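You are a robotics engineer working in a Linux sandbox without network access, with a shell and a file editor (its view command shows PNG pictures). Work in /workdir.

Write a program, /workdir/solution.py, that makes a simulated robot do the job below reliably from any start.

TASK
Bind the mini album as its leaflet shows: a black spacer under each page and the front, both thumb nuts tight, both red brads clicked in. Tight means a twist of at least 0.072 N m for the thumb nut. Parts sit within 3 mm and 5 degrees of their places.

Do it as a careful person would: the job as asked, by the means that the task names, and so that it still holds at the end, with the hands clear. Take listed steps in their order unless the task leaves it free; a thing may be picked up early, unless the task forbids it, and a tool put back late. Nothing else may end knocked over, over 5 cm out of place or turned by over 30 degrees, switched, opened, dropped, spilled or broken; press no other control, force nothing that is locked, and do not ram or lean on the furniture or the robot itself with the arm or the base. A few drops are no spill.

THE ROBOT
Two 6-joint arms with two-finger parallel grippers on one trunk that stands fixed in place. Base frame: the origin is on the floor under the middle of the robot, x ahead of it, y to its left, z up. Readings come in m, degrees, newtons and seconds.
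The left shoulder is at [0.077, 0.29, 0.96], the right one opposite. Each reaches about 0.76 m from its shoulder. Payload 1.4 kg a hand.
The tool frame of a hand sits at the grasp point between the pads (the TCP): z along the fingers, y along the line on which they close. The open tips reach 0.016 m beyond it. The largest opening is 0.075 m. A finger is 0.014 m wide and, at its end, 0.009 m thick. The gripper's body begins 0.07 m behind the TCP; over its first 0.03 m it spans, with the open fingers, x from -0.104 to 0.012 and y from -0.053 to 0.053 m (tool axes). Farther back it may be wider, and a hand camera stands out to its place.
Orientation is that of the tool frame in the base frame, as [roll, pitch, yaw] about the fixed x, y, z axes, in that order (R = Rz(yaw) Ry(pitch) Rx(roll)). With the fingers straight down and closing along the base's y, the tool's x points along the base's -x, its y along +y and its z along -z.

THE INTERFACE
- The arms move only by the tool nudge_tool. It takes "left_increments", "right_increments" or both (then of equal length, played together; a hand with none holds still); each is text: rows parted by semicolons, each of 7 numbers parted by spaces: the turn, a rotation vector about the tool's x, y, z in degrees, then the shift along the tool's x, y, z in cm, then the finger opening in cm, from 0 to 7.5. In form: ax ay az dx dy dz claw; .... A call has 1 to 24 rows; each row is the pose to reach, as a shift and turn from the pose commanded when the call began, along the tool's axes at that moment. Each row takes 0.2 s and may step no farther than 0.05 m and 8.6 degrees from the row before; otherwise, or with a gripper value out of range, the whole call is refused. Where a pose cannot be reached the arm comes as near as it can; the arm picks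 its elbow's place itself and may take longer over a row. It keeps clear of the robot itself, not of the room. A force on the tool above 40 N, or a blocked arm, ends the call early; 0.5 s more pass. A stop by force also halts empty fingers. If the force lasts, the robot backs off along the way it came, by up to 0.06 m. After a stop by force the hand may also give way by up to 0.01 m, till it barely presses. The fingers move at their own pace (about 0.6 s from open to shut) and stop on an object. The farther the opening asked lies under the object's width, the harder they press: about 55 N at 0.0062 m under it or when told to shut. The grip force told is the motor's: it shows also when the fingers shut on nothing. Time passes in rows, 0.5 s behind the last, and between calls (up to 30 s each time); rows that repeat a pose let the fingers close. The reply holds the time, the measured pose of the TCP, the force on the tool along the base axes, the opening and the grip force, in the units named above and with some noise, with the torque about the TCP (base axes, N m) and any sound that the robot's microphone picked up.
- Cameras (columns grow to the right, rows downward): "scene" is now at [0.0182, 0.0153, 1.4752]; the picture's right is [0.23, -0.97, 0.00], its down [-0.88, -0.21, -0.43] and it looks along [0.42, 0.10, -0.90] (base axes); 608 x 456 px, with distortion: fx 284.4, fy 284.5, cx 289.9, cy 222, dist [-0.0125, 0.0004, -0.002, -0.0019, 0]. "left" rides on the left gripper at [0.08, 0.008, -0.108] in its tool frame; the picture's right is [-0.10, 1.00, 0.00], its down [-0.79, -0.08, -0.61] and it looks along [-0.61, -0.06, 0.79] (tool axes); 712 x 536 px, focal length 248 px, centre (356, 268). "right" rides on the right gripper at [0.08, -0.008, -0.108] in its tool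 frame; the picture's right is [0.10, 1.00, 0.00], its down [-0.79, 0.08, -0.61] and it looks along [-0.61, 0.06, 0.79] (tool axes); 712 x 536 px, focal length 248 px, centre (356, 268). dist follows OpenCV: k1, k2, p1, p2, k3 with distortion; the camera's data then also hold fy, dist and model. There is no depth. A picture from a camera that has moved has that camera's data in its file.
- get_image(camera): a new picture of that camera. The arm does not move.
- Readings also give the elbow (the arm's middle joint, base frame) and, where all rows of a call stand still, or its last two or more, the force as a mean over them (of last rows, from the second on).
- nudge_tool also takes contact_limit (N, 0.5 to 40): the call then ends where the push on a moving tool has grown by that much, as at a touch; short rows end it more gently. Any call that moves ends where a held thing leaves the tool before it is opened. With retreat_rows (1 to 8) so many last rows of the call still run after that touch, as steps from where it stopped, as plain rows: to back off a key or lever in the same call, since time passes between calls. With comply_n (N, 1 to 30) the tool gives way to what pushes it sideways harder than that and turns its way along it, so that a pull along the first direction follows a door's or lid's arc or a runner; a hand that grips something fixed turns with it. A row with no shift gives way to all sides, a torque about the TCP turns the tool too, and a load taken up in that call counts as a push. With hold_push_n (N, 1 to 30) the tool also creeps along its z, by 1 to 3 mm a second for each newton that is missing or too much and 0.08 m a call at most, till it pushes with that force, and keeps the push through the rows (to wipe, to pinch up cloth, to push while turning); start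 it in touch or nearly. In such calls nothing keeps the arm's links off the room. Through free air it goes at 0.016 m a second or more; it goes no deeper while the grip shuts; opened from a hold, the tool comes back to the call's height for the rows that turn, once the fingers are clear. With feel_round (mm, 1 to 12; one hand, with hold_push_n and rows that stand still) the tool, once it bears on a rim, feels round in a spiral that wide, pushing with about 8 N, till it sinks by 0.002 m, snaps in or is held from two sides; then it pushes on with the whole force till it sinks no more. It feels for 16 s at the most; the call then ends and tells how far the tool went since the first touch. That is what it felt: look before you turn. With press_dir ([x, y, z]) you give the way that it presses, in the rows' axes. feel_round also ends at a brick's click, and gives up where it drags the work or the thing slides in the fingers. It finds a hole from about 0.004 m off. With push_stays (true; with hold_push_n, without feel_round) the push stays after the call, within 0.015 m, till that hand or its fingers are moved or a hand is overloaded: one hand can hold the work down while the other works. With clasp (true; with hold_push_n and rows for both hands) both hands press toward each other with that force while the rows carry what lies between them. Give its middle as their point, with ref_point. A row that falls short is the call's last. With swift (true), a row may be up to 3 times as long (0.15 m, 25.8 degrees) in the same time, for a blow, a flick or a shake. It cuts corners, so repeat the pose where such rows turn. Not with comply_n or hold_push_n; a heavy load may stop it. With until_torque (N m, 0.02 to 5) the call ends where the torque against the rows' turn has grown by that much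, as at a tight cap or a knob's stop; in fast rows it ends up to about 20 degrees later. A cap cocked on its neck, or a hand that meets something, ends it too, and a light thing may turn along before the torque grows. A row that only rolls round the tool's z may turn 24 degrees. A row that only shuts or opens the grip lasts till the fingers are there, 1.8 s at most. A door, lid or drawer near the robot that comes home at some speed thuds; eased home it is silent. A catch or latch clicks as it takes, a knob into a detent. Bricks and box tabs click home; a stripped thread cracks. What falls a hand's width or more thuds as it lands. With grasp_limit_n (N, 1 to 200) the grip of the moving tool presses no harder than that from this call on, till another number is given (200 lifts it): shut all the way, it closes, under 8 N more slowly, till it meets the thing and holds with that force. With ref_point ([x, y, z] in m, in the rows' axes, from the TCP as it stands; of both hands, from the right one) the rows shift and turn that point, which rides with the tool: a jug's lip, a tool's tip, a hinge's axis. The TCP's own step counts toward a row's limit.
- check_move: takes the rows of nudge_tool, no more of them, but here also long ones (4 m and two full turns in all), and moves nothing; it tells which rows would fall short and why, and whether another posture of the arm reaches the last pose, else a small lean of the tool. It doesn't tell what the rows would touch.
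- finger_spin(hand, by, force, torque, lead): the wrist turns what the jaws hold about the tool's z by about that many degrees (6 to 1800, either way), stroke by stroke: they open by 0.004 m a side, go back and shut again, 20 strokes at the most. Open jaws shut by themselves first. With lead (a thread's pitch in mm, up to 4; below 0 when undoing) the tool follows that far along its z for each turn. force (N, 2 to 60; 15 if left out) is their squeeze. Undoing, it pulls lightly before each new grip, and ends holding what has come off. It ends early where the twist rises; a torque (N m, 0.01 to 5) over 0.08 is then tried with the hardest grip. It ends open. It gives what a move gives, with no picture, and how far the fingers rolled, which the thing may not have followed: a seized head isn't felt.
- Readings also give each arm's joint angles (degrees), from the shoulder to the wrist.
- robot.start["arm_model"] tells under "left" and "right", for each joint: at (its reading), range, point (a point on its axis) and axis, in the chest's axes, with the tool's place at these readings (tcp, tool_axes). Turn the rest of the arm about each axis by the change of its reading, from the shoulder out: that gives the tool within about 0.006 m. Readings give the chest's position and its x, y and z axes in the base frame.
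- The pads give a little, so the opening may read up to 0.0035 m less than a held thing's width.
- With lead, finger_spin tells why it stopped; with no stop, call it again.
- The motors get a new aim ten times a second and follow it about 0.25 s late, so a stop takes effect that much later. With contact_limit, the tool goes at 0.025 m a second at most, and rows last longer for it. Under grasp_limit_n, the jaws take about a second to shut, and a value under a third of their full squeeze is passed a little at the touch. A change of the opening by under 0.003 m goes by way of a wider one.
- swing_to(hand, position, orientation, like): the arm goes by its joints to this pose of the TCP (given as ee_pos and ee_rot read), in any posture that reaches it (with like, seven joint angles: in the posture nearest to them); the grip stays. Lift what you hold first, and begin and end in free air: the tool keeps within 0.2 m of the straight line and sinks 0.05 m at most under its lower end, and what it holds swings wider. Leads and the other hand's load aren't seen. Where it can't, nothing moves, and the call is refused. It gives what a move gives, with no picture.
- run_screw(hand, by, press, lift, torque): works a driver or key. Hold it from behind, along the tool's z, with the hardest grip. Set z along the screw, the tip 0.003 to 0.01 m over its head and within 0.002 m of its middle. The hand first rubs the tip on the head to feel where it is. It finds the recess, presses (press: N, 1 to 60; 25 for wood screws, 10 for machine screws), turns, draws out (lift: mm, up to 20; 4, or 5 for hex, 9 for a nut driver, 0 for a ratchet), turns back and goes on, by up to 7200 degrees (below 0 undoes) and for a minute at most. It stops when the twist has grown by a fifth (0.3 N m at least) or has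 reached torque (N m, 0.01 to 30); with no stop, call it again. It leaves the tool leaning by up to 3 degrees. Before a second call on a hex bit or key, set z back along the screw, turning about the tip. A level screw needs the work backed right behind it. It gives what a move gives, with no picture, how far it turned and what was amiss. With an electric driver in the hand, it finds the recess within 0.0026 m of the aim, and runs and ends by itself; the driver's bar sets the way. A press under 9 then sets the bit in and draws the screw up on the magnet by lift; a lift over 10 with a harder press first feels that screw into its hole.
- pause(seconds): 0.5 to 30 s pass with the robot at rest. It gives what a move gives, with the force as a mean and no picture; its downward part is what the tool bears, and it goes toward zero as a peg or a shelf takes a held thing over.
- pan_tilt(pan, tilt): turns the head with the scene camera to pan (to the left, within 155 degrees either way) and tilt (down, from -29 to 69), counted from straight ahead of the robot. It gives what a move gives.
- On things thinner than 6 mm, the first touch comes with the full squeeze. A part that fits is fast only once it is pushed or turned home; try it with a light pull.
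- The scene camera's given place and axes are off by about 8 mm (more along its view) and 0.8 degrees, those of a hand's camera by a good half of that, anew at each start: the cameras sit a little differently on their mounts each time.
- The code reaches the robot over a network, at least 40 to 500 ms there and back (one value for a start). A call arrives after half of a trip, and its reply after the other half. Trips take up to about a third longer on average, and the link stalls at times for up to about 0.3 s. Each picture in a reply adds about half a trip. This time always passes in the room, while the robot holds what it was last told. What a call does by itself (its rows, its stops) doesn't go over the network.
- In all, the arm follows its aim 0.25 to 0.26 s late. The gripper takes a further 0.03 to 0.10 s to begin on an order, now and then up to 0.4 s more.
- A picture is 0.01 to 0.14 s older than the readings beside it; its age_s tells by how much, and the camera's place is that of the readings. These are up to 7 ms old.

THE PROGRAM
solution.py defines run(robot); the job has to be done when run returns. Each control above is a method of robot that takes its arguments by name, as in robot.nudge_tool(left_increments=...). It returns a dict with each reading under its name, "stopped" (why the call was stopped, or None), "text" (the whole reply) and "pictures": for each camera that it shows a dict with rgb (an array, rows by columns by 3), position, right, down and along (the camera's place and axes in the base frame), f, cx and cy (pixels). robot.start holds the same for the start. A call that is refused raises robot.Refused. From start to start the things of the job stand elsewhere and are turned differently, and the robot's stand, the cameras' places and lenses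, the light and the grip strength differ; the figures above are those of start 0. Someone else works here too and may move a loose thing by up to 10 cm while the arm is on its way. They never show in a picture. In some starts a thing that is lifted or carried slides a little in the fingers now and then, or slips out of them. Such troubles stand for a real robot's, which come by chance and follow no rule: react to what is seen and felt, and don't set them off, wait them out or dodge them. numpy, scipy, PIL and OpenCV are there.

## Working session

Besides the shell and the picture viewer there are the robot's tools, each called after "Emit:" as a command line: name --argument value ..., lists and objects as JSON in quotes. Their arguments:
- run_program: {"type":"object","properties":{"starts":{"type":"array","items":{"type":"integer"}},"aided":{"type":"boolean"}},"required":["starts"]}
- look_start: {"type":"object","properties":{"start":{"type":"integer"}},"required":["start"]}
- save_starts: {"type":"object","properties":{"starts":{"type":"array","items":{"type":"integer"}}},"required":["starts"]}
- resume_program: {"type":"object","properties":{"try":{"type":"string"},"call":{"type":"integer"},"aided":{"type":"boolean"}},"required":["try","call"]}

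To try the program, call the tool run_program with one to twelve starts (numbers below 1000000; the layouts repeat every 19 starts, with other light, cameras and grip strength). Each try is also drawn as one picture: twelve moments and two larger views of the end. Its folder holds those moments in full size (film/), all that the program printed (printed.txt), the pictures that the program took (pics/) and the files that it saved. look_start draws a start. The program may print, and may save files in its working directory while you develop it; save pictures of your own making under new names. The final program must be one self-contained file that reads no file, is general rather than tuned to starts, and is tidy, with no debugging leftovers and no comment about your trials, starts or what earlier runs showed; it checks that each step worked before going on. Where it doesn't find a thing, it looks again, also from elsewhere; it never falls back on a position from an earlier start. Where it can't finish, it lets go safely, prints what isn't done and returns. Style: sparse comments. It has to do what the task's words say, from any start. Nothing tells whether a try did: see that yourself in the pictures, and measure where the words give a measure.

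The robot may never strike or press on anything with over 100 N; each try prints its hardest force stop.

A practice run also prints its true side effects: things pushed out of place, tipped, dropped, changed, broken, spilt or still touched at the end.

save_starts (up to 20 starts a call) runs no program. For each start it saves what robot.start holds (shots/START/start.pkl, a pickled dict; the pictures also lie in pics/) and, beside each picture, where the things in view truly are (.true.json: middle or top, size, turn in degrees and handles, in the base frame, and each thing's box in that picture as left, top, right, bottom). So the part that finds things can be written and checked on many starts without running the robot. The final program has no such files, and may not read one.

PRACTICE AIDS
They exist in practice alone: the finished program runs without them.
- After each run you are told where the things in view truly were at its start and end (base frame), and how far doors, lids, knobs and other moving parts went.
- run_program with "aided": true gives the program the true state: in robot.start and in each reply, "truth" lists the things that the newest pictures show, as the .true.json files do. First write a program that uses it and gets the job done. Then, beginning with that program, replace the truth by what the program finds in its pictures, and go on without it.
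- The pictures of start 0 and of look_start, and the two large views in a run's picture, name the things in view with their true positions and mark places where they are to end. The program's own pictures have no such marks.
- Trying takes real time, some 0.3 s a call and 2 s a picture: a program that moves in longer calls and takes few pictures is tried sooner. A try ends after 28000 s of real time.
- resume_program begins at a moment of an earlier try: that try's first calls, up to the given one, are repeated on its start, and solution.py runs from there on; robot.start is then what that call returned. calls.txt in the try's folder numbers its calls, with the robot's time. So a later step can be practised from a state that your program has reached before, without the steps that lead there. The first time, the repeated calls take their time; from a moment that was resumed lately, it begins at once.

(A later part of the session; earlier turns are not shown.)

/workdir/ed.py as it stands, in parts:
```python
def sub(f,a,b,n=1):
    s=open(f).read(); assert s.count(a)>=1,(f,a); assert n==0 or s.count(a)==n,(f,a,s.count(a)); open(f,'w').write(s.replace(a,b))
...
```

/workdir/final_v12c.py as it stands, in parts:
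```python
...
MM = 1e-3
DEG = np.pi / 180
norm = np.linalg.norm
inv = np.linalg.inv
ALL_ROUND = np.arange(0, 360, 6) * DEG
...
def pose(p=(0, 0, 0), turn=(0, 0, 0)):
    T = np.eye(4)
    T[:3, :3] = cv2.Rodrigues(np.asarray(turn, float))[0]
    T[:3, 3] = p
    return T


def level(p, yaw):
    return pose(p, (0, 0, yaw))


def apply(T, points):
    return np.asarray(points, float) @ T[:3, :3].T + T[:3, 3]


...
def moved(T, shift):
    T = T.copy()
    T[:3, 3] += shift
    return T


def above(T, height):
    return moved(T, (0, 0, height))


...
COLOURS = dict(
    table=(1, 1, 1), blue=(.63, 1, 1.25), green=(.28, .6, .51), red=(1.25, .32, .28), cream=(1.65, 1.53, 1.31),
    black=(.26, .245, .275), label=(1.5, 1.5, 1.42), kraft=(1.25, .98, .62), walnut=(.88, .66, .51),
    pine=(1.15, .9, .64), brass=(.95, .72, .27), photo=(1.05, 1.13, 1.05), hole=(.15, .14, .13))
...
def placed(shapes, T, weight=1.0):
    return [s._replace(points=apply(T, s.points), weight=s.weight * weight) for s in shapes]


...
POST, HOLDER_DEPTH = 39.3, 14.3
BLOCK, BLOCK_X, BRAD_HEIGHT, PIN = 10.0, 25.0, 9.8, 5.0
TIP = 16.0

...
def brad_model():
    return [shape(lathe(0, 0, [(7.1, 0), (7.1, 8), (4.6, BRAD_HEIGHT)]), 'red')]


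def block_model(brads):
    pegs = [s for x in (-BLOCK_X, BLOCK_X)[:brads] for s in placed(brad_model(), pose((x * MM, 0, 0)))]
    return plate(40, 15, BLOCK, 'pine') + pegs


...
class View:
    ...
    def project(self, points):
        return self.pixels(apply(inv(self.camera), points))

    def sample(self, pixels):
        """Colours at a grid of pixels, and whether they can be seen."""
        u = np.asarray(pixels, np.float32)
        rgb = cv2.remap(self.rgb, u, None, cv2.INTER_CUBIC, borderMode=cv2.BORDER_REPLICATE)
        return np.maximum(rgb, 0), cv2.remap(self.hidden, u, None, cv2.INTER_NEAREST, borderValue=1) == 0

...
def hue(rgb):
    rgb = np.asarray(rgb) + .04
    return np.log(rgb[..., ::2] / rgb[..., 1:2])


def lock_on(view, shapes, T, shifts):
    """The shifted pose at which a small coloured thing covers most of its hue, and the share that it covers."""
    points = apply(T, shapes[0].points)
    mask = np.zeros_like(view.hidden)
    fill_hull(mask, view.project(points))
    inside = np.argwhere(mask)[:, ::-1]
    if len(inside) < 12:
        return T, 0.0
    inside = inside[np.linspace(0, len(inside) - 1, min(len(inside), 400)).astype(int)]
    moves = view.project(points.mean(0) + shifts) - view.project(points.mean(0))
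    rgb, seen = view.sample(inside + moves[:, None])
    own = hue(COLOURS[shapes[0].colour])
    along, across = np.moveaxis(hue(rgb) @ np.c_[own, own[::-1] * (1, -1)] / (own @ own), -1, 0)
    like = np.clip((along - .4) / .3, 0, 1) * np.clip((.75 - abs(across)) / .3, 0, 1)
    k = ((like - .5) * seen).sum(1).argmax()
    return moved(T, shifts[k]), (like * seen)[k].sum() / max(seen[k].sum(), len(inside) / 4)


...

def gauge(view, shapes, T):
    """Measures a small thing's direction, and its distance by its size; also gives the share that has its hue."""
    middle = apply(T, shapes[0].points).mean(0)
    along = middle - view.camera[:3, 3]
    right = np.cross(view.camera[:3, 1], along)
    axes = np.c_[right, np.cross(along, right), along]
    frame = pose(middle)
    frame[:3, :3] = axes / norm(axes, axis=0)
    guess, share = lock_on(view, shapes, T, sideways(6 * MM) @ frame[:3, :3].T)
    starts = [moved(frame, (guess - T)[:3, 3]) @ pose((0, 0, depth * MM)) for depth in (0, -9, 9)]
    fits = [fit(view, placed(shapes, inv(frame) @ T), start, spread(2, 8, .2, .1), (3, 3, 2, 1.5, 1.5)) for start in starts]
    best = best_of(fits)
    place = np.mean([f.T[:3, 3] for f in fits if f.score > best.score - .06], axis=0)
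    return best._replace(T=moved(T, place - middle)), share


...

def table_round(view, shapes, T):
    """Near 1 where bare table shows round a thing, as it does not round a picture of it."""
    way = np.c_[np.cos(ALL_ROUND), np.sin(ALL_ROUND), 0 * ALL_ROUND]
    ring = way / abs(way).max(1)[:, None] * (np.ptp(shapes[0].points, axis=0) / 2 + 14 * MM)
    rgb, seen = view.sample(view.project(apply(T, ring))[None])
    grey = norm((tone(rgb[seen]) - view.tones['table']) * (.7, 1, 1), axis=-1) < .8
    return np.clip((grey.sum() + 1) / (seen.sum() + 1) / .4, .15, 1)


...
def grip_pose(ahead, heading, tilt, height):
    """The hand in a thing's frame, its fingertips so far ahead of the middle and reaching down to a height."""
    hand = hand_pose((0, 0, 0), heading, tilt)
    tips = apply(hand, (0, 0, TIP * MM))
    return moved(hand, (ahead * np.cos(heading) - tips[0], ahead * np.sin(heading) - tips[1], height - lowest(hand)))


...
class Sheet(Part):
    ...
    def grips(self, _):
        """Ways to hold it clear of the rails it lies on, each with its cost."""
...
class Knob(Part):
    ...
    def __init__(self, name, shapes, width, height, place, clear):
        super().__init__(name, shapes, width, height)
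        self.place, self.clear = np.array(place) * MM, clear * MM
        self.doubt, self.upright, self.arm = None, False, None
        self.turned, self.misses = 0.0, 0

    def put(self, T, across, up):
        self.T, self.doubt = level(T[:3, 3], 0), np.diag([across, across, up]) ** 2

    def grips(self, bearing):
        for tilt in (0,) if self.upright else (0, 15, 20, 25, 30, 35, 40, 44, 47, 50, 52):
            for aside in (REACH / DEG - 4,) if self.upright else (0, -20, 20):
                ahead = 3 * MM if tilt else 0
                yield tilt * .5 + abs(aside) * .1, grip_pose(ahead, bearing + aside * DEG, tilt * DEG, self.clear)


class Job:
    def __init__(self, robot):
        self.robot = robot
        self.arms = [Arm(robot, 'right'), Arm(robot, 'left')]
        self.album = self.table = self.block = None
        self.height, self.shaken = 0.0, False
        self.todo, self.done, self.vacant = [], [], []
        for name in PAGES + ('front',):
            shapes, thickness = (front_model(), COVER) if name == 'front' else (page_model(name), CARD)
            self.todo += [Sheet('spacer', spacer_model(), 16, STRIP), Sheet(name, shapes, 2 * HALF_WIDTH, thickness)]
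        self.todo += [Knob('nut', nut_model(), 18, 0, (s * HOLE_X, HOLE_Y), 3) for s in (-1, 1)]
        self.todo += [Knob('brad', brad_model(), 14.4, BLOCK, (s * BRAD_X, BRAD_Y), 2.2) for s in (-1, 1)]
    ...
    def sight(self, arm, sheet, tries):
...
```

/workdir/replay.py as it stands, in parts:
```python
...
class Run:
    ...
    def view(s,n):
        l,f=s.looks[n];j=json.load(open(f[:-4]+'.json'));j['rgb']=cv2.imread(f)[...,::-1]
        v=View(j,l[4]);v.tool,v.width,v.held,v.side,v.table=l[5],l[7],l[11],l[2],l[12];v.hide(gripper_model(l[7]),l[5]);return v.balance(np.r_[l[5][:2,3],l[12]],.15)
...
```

View /workdir/v/ends.png

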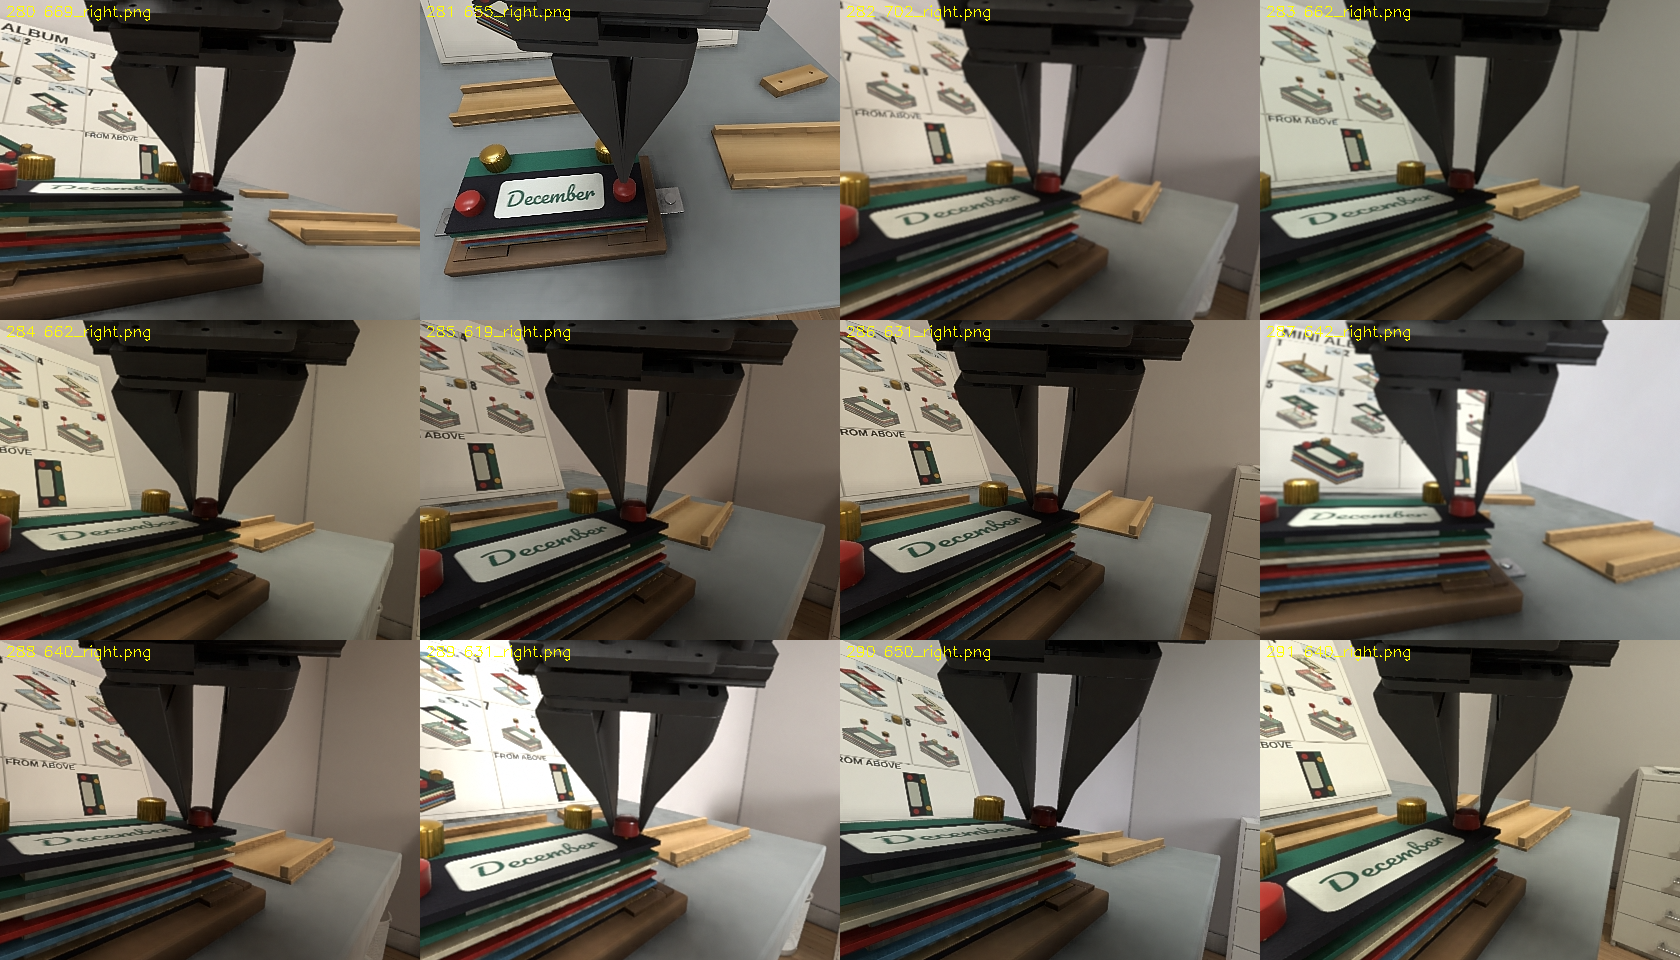

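```bash
cd /workdir && cat > an131.py <<'E'
import glob, cv2, numpy as np, sys
tiles = []
for d, ks in (('034_start247', None), ('036_start267', None), ('036_start270', None)):
    ps = sorted(glob.glob('runs/%s/pics/*_right.png' % d) + glob.glob('runs/%s/pics/*_left.png' % d), key=lambda p: int(p.split('/')[-1].split('_')[0]))
    cands = []
    for p in ps[-75:]:
        im = cv2.imread(p)[::-1, ::-1].astype(np.float32)
        m = ((im[..., 2] > 1.9 * im[..., 1] + 8) & (im[..., 2] > 1.9 * im[..., 0] + 8)).astype(np.uint8)
        n, lab, st, c = cv2.connectedComponentsWithStats(m)
        for k in range(1, n):
            w, h, a = st[k, 2:5]
            if 200 < a < 2500 and .6 < w / h < 1.6 and a > .6 * w * h:
                cands.append((p, c[k], a))
    print(d, len(cands))
    for p, c, a in cands[-24:]:
        im = np.ascontiguousarray(cv2.imread(p)[::-1, ::-1])
        t = cv2.resize(cv2.getRectSubPix(im, (70, 70), tuple(map(float, c))), None, fx=2, fy=2, interpolation=cv2.INTER_CUBIC)
        cv2.putText(t, d[-3:] + ' ' + p.split('/')[-1][:5], (2, 12), 0, .4, (0, 255, 255), 1)
        tiles.append(t)
while len(tiles) % 12: tiles.append(0 * tiles[0])
cv2.imwrite('v/a.png', np.vstack([np.hstack(tiles[k:k + 12]) for k in range(0, len(tiles), 12)]))
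E
python3 an131.py; cat src/z_debug.py | sed -n 1,184p | cut -c1-190; head -20 x10.py x8.py x7.py | cut -c1-170
```

```text
034_start247 28
036_start267 69
036_start270 21


# ---- dev only
import pickle, traceback, time as _time
np.set_printoptions(suppress=True, linewidth=200, precision=2)
_U = spread(1, 1, 1, 1)
_S = dict(n=0, job=None, depth=0, t=0)
_LOG = []
_F = open('trace.txt', 'w')


def _p(*a):
    print('%5.0f' % _S['t'], ' ' * _S['depth'], *a, flush=True, file=_F)


def _draw(view, items, sc=2, pad=25):
    im = cv2.resize(np.clip(view.rgb[..., ::-1] * 125, 0, 255).astype('u1'), None, fx=sc, fy=sc, interpolation=cv2.INTER_CUBIC); U = []
    for shapes, C, hidden in items:
        keep = view.hidden; view.hidden = hidden
        for s, p, n in outline(view, shapes, C):
            if len(p) < 3: continue
            u = view.pixels(apply(C, p)); o, w = trace(view, s, u, n, 2); U.append(u)
            for a, b, c in zip(u, o, w): cv2.circle(im, tuple(np.round(((a + .5) * sc - .5) * 4).astype(int)), 3, (0, 255, 0) if c > .3 and abs(b) < 1 else (0, 0, 255), -1, cv2.LINE_AA, 2)
        view.hidden = keep
    return im


def _flush():
    v = _S.get('view')
    if v is not None and v.fits:
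        items = [(s, C, h) for sc, s, C, h in v.fits.values()]
        im = _draw(v, items)
        cv2.imwrite('o%03d.jpg' % v.num, im if v.dist is not None else im[::-1, ::-1][230:, 200:-200], [1, 85])
    _S['view'] = None


_init0 = View.__init__
def _init(self, picture, camera):
    _init0(self, picture, camera); _flush(); _S['n'] += 1; self.num = _S['n']; self.fits = {}; _S['view'] = self
View.__init__ = _init
_fit0 = fit
def fit(view, shapes, start, sigma, reaches=(5, 4, 3, 2, 1.5)):
    f = _fit0(view, shapes, start, sigma, reaches)
    k = (shapes[0].colour, len(shapes))
    if reaches[-1] <= 1.5:
        if f.score >= view.fits.get(k, (0,))[0]: view.fits[k] = (f.score, shapes, inv(view.camera) @ f.T, view.hidden.copy())
        _LOG.append(('fit', view.num, k, view.camera, start, f))
        if _S.get('quiet') != view.num or 1: _S.setdefault('fits', []).append((view.num, k[0], round(f.score, 2), f.seen, twist(inv(start) @ f.T) / _U))
    return f
_look0 = Arm.look
def _look(self, table):
    v = _look0(self, table)
    _LOG.append(('look', v.num, self.side, v.picture if _KEEP else None, v.camera, self.tool(), self.mount, self.width, self.q, self.lag, self.read, self.held, table, _S['t']))
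    return v
Arm.look = _look
_KEEP = False


def _fits():
    F = _S.pop('fits', [])
    best = {}
    for f in F: best.setdefault(f[:2], []).append(f)
    for k, L in best.items():
        b = max(L, key=lambda f: f[2]); _p('  o%03d' % b[0], *b[1:], '(%d fits)' % len(L) if len(L) > 1 else '')


def _wrap(cls, name, after=None, before=None, nest=True):
    if not hasattr(cls, name): return
    f0 = getattr(cls, name)
    def f(self, *a, **k):
        if before: _fits(); _p(name, before(self, *a, **k))
        _S['depth'] += nest
        try: r = f0(self, *a, **k)
        except Trouble as e:
            _fits(); _p(name, 'TROUBLE', e); raise
        finally: _S['depth'] -= nest
        if after: _fits(); _p(name, '->', after(self, r, *a, **k))
        return r
    setattr(cls, name, f)


def _xyz(T): return 'None' if T is None else '%s yaw %.1f lean %.1f' % (np.round(T[:3, 3] * 1000, 1), yaw_of(T) / DEG, lean_of(T) / DEG)
_sense0 = Arm.sense
def _sense(self, reply):
    _sense0(self, reply); _S['t'] = reply['t']
    _LOG.append(('sense', self.side, self.q, self.read, reply[self.side + '_wrist_force'], reply[self.side + '_wrist_torque'], self.width, reply['t']))
    txt = reply['text']
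    for line in txt.split('\n'):
        if line.strip() and not line.startswith(('t:', 'left_', 'right_', 'chest', 'head pan', 'arm_model')) and 'stops so far' not in line and 'joints allow' not in line and _S['calls']: _p
    if reply['stopped']: _p('STOPPED', reply['stopped'])
Arm.sense = _sense
_step0 = Arm.step
def _step(self, goal, pace, **k):
    q0, s0 = self.link(), self.slack
    r = _step0(self, goal, pace, **k)
    _LOG.append(('step', self.side, q0, goal, self.link(), s0))
    _S['steps'] = _S.get('steps', 0) + 1
    return r
Arm.step = _step
def _goafter(self, r, target, *a, **k):
    T = self.tool(); n = _S.pop('steps', 0)
    return '%s x%d off %s %s F %s w %.1f' % (np.round(target[:3, 3] * 1000), n, (T - target)[:3, 3] * 1000, turn_of(T @ inv(target)) / DEG, self.reply[self.side + '_wrist_force'], self.width
_wrap(Arm, 'go', _goafter, nest=False)
def _playafter(self, r, path, forces=0, **k):
    T = self.tool(); target = path[-1]; A = _S['job'].album[:3, :3].T
    _S['yaw'] = yaw_of(T)
    return '%s off %s %s F %s M %s w %.1f f %.1f %s' % (r, A @ (T - target)[:3, 3] * 1000, A @ turn_of(T @ inv(target)) / DEG, self.reply[self.side + '_wrist_force'], self.reply[self.side + 
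_wrap(Arm, 'play', _playafter, nest=False)
_wrap(Arm, 'feel', None, lambda s, top, sway, *a: 'sway %s' % np.round(abs(sway @ _S['job'].album[:3, :2]).sum(0) * 1000, 1), nest=False)
_wrap(Job, 'knob_height', lambda s, r, arm, nut, seat: '%s hand %s head %.0f' % (r and round(r * 1000, 2), apply(inv(seat) @ arm.tool(), (0, 0, TIP * MM)) * 1000, s.heading(arm, seat) / DEG)
_wrap(Job, 'turn', lambda s, r, arm, nut, seat, a, *b, **k: '%.2f a %.0f sum %.0f head %.1f g %s' % (r / DEG, a / DEG, nut.turned / DEG, s.heading(arm, seat) / DEG, arm.reply[arm.side + '_gr
_wrap(Job, 'seated', lambda s, r, arm, sheet, goal: '%s %s' % (r, twist(inv(goal) @ sheet.T) / _U), nest=False)
_wrap(Job, 'find', lambda s, r, k, *a: _xyz(k.T), lambda s, k, *a: k.name)
_wrap(Job, 'topple', None, lambda s, *a: '==== TOPPLE')
_wrap(Arm, 'grip', lambda s, r, *a, **k: 'w %.1f f %s' % (s.width * 1000, s.reply[s.side + '_grip_force']), nest=False)
_learn0 = Arm.learn
def _learn(self, view, found, known):
    rel = inv(view.camera) @ found.T; b = twist(inv(known) @ self.actual(view.link) @ self.mount @ rel) / _U
    _learn0(self, view, found, known); _fits()
    _p('learn', b, '->', twist(inv(known) @ view.camera @ rel) / _U)
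Arm.learn = _learn
_wrap(Job, 'calibrate', lambda s, r, a: '%s J %s sag %s base %s tool %s' % (a.side, a.errors[:6] / DEG, a.errors[6:9] / DEG, a.errors[9:12] / MM, a.errors[12:18] / _U))
_wrap(Job, 'find_album', lambda s, r: _xyz(s.album))
_wrap(Job, 'plumb', lambda s, r, e: _xyz(s.album))
_wrap(Job, 'survey', lambda s, r, v, name, *a: ' | '.join('%s %s' % (h.name, _xyz(h.T)) for h in s.left(name)))
_wrap(Job, 'sight_knob', lambda s, r, arm, k, *a: '%s %s sd %s' % (r, _xyz(k.T), np.sqrt(np.diag(k.doubt)) * 1000), nest=False)
_wrap(Job, 'sight_fellow', lambda s, r, a, b, k: _xyz(k.T))
_wrap(Job, 'tow', lambda s, r, a, b, k: _xyz(k.T))
_wrap(Job, 'scout', lambda s, r, k: _xyz(k.T))
_wrap(Job, 'recover', lambda s, r, k: _xyz(k.T), lambda s, k: k.name)
_wrap(Job, 'plan', lambda s, r, sheet, *a: r and '%s w%.0f cost %.0f %s grip %s tilt %.0f' % (sheet.name, sheet.width / MM, r[0], r[1].side, np.round(r[2][:3, 3] * 1000), np.degrees(np.arcsi
_wrap(Job, 'sight', lambda s, r, arm, sheet, *a: '%s %s' % (r, _xyz(sheet.T)), nest=False)
_wrap(Job, 'check', lambda s, r, arm, part: (s.hole_offsets(arm, part) / MM).ravel() if isinstance(part, Sheet) else '%s rz %.1f' % (s.album[:3, :3].T @ s.offset(arm, s.album @ s.seat(part))
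_wrap(Job, 'enter', lambda s, r, *a: 'in' if r else 'NOT IN', lambda s, arm, k, *a: k.name)
_wrap(Job, 'push_home', lambda s, r, *a: r, lambda s, *a: '')
_wrap(Job, 'take', lambda s, r, *a: r)
_wrap(Job, 'drag', None, lambda s, k: '==== DRAG')
_wrap(Job, 'bring_home', None, lambda s, k: '==== HOME')
_wrap(Job, 'true_up', lambda s, r: '==== trued', lambda s: '==== TRUEUP')
_wrap(Job, 'find_back', lambda s, r, *a: '==== back %s' % (None if r is None else twist(inv(s.album) @ r) / _U))
_wrap(Job, 'shift_back', None, lambda s, *a: '==== SHIFT')
_wrap(Job, 'gaps', lambda s, r, *a: r if r is None else r / MM, nest=False)
_wrap(Job, 'pat', None, lambda s, a, *r: r)
for _n in ('bind', 'screw_on', 'click_in'): _wrap(Job, _n, None, lambda s, part: '==== %s call %d' % (part.name, _S['calls']))
def _truth(things):
    A = inv(level((.377, -.026, .76), -45 * DEG)); out = []
    for t in things['things'] if isinstance(things, dict) else things:
        p = apply(A, t['centre']) * 1000
        if norm(p[:2]) < 70 and t['name'] in _S.get('watch', ('thumb nut', 'berry brad', 'album back', 'album front')):
            out.append('%s %s y%.0f t%.0f' % (t['name'].split()[1], np.round(p, 1), t['yaw'], t['tilt']))
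    if out: _p('TRUE', ' | '.join(out))
_asl0 = find_aslant
def find_aslant(view, shapes, centre, radius):
    r = _asl0(view, shapes, centre, radius); _S.pop('fits', None)
    for T in r:
        f = _fit0(view, shapes, T, spread(1, 1, 1, 1), (2, 1.5)); _p('==== aslant o%03d' % view.num, _xyz(T), 'score %.2f agree %.2f' % (f.score, agreement(view, shapes, T)))
    if not r: _p('==== aslant o%03d none' % view.num)
    return r
_lock0 = lock_on
def lock_on(view, shapes, T, shifts):
    r = _lock0(view, shapes, T, shifts); _p('  lock', (r[0] - T)[:3, 3] * 1000, round(r[1], 2)); return r
class _Cap(Exception): pass
class _Proxy:
    def __init__(s, r): s.r = r; s.start = r.start; s.Refused = r.Refused
    def __getattr__(s, n):
        def f(**k):
            _S['calls'] += 1
            if _S['t'] > _S.get('cap', 1e9): raise _Cap('cap')
            r = getattr(s.r, n)(**k)
            if n == 'get_image' and 'truth' in r: _truth(r['truth'])
            return r
        return f
_S['calls'] = 0
_run0 = run
_Job0 = Job.__init__
def _Job(self, robot):
    _Job0(self, robot); _S['job'] = self
    if '_patch' in globals(): _patch(self, robot.start)
Job.__init__ = _Job
def run(robot):
    try: _run0(_Proxy(robot))
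    except _Cap: print('cap; left', len(_S['job'].todo))
    except Exception: _fits(); print(traceback.format_exc()[-400:]); _p(traceback.format_exc())
    _flush(); pickle.dump([tuple(tuple(x) if isinstance(x, Fit) else x for x in l) for l in _LOG], open('log.pkl', 'wb'))
==> x10.py <==

def _patch(job, start):
    _S['cap'] = 2000
    rng = np.random.default_rng(int(abs(start['left_ee_pos'][0]) * 1e4 + abs(start['right_ee_pos'][1]) * 1e5))
    order = list(job.todo)
    thread0 = job.thread
    def thread(arm, sheet, goal):
        n = getattr(sheet, 'dropped', 0)
        if n >= dict(cream=1, green=3).get(sheet.name, 0) or job.hanging(sheet): return thread0(arm, sheet, goal)
        sheet.dropped = n + 1
        arm.rise(job.album[2, 3] + 68 * MM)
        end = moved(goal, job.album[:3, :3] @ (0, -22 * MM, 0)) @ inv(arm.held); end[2, 3] = arm.tool()[2, 3]
        k = (rng.integers(7, 12), 19, rng.integers(6, 10))[n]; arm.go(arm.drawn_in(between(arm.tool(), end, 20)[k]), tries=1)
        arm.grip(sheet.width + 12 * MM); arm.grip(0)
        print('DROP', sheet.name, k, round(_S['t']), end='; '); _p('==== DROP', sheet.name, k)
        raise Trouble('.')
    job.thread = thread
    fit0 = job.fit_part
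    def fit_part(part):
        if order.index(part) >= 8: raise _Cap()

==> x8.py <==

def _patch(job, start):
    _S['cap'] = 1200
    fit0 = job.fit_part
    def fit_part(part):
        if not job.done and len(job.todo) > 10:
            t = job.todo; job.todo = [t[0], t[1], t[2], t[7], t[12], t[13]]
        fit0(part)
    job.fit_part = fit_part
    def click_in(brad):
        seat = job.album @ job.seat(brad)
        got = job.fetch(brad, seat)
        if not got: return False
        arm, goal = got
        job.travel(arm, above(goal, 14 * MM) @ inv(arm.held)); job.check(arm, brad)
        job.let_go(arm, brad); return True
    job.click_in = click_in

==> x7.py <==

def _patch(job, start):
    _S['cap'] = 2600
    rng = np.random.default_rng(int(abs(start['left_ee_pos'][0]) * 1e4 + abs(start['right_ee_pos'][1]) * 1e5))
    N = 7
    picks = {0, 2, 4, 6}
    order = list(job.todo)
    thread0 = job.thread
    def thread(arm, sheet, goal):
        if getattr(sheet, 'dropped', False) or order.index(sheet) not in picks: return thread0(arm, sheet, goal)
        sheet.dropped = True
        arm.rise(job.album[2, 3] + 68 * MM)
        end = moved(goal, job.album[:3, :3] @ (0, (-12 if sheet.strip else -22) * MM, 0)) @ inv(arm.held); end[2, 3] = arm.tool()[2, 3]
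        k = rng.integers(12, 24); arm.go(arm.drawn_in(between(arm.tool(), end, 20)[min(k, 19)]), tries=1)
        arm.grip(sheet.width + 12 * MM); arm.grip(0)
        print('DROP', sheet.name, k, round(_S['t']), end='; '); _p('==== DROP', sheet.name, k)
        raise Trouble('.')
    job.thread = thread
    approach0 = job.approach
    def approach(arm, sheet, grip):
```

View /workdir/v/a.png

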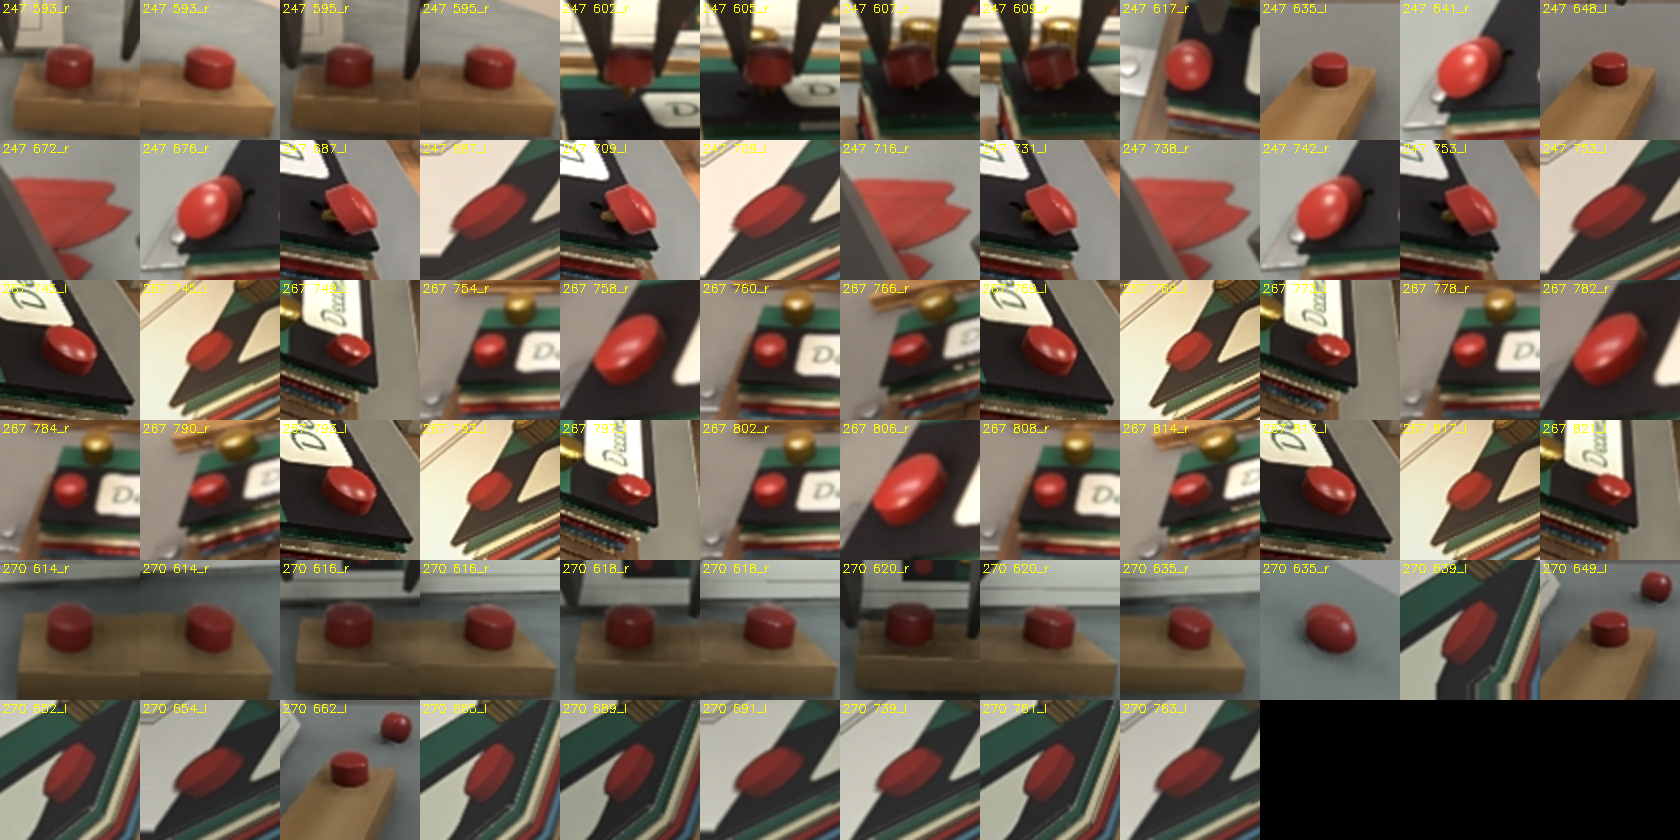

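```bash
cd /workdir && cat ed.py && cat > p25.py <<'E'
from ed import *
sub(B, "BLOCK, BLOCK_X, BRAD_HEIGHT, PIN = 10.0, 25.0, 9.8, 5.0\n",
 "BLOCK, BLOCK_X, BRAD_HEIGHT, PIN = 10.0, 25.0, 9.8, 5.0\n"
 "HEAD = np.array([0, 0, 4.6]) * MM               # the middle of a brad's head\n"
 "LEANS = (0, 42, 90, 180)                        # how a brad rests: in a hole, on pin and rim, on its side, on its top\n")
sub(B, '''def block_model(brads):''', '''def resting(lean, yaw=0.0):
    """A leaning brad's pose in a level frame that lies under the middle of its head."""
    T = level((0, 0, 0), yaw) @ pose(turn=(0, lean * DEG, 0))
    return moved(T, -np.r_[apply(T, HEAD)[:2], apply(T, brad_model()[0].points)[:, 2].min()])


def block_model(brads):''')
sub(B, '''def lock_on(view, shapes, T, shifts):''', '''def has_hue(rgb, colour):
    own = hue(COLOURS[colour])
    along, across = np.moveaxis(hue(rgb) @ np.c_[own, own[::-1] * (1, -1)] / (own @ own), -1, 0)
    return np.clip((along - .4) / .3, 0, 1) * np.clip((.75 - abs(across)) / .3, 0, 1)


def lock_on(view, shapes, T, shifts):''')
sub(B, '''    own = hue(COLOURS[shapes[0].colour])
    along, across = np.moveaxis(hue(rgb) @ np.c_[own, own[::-1] * (1, -1)] / (own @ own), -1, 0)
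    like = np.clip((along - .4) / .3, 0, 1) * np.clip((.75 - abs(across)) / .3, 0, 1)
    k =''', '''    like = has_hue(rgb, shapes[0].colour)
    k =''')
sub(B, '''def gauge(view, shapes, T):''', '''def facing(view, point):
    """A frame at a point, with z along the line of sight."""
    along = point - view.camera[:3, 3]
    right = np.cross(view.camera[:3, 1], along)
    axes = np.c_[right, np.cross(along, right), along]
    frame = pose(point)
    frame[:3, :3] = axes / norm(axes, axis=0)
    return frame


def gauge(view, shapes, T):''')
sub(B, '''    along = middle - view.camera[:3, 3]
    right = np.cross(view.camera[:3, 1], along)
    axes = np.c_[right, np.cross(along, right), along]
    frame = pose(middle)
    frame[:3, :3] = axes / norm(axes, axis=0)
    guess, share''', '''    frame = facing(view, middle)
    guess, share''')
sub(B, '''def table_round(view, shapes, T):''', '''def centred(points):
    """The hull of flat points, centred and brought to an area of 1; also its middle and its size."""
    hull = cv2.convexHull(np.float32(points))
    m = cv2.moments(hull)
    middle, size = np.array([m['m10'], m['m01']]) / max(m['m00'], 1e-6), max(m['m00'], 1e-6) ** .5
    return np.float32((hull[:, 0] - middle) / size), middle, size


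def red_patch(view, point):
    """The outline of the nearest red patch of a brad's size, and a frame in its middle that faces the camera."""
    frame, ticks = facing(view, point), np.arange(-30, 30, .25)
    rgb, seen = view.sample(view.project(apply(frame, np.dstack(np.meshgrid(ticks, ticks, 0)) * MM)))
    contours, _ = cv2.findContours(np.uint8(has_hue(rgb, 'red') * seen > .5), cv2.RETR_EXTERNAL, cv2.CHAIN_APPROX_SIMPLE)
    patches = [patch for patch in (centred(ticks[c[:, 0]]) for c in contours) if 8.5 < patch[2] < 16 and abs(patch[0]).max() < .8]
    if not patches:
        return None
    hull, middle, _ = min(patches, key=lambda patch: norm(patch[1]))
    return hull, frame @ pose((*middle * MM, 0))


def brad_likeness(view, hull, frame, T):
    """How well a patch's outline, and the brass beside it, bear out a brad that is turned like T."""
    turn = (inv(frame) @ T)[:3, :3]
    head, middle, size = centred(brad_model()[0].points @ turn[:2].T / MM)
    pin = np.outer((-2.5, -3.2, -4), turn[:2, 2]) - middle
    shows = np.array([turn[2, 2] > 0 or cv2.pointPolygonTest(head, tuple(p / size), False) < 0 for p in pin])
    rgb, seen = view.sample(view.project(apply(frame, np.c_[pin, np.zeros(3)] * MM))[None])
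    brass = np.mean((has_hue(rgb, 'brass') - .25) * seen * shows)
    return cv2.intersectConvexConvex(hull, head)[0] + .04 * brass


def table_round(view, shapes, T):''')

sub(D, '''        self.turned, self.misses = 0.0, 0
''', '''        self.turned, self.misses = 0.0, 0
        self.model, self.loose = shapes, False
        self.lay(0)

    def lay(self, lean, yaw=0.0):
        """Sets how a brad leans in its frame, and how it is to lean next on its way to standing up."""
        self.lean, self.then = lean, LEANS[max(LEANS.index(lean) - 1, 0)]
        self.lying = resting(lean, yaw) if lean else np.eye(4)
        self.shapes = placed(self.model, self.lying)
''')
sub(D, '''    def grips(self, bearing):
        for tilt in (0,) if self.upright''', '''    def grips(self, bearing):
        return self.grips_lying(bearing) if self.lean else self.grips_standing(bearing)

    def grips_lying(self, bearing):
        """Ways to take a fallen brad across its head that also suit its next lean."""
        yaws = bearing + ALL_ROUND[::10] if self.lean == 180 else [np.arctan2(*self.lying[1::-1, 2])]
        for yaw, way, tilt in product(yaws, (1, -1), (-22, -12, 0, 15, 30, 40, 50)):
            later = tilt + way * min(self.lean - self.then, 72)
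            heading = yaw + (way < 0) * np.pi
            if self.then:
                grip = above(grip_pose(0, heading, tilt * DEG, 0), apply(self.lying, HEAD)[2] - 5 * MM)
            else:
                grip = self.lying @ grip_pose(np.sign(later) * 2 * MM, heading - yaw, later * DEG, 1.5 * MM)
            if -23 < later < 51:
                yield abs(tilt - 10) * .5 + abs(later - 15) * .5, grip

    def grips_standing(self, bearing):
        for tilt in (0,) if self.upright''')
E
echo
```

```text
def sub(f,a,b,n=1):
    s=open(f).read(); assert s.count(a)>=1,(f,a); assert n==0 or s.count(a)==n,(f,a,s.count(a)); open(f,'w').write(s.replace(a,b))
def cut(f,a,b,new):
    s=open(f).read(); assert s.count(a)==1,(f,a,s.count(a)); i=s.index(a); j=s.index(b,i+len(a)) if b else len(s); open(f,'w').write(s[:i]+new+s[j:])
A='src/a_geom.py';B='src/b_vision.py';C='src/c_motion.py';D='src/d_task.py';E='src/e_knobs.py';Z='src/z_debug.py'
```

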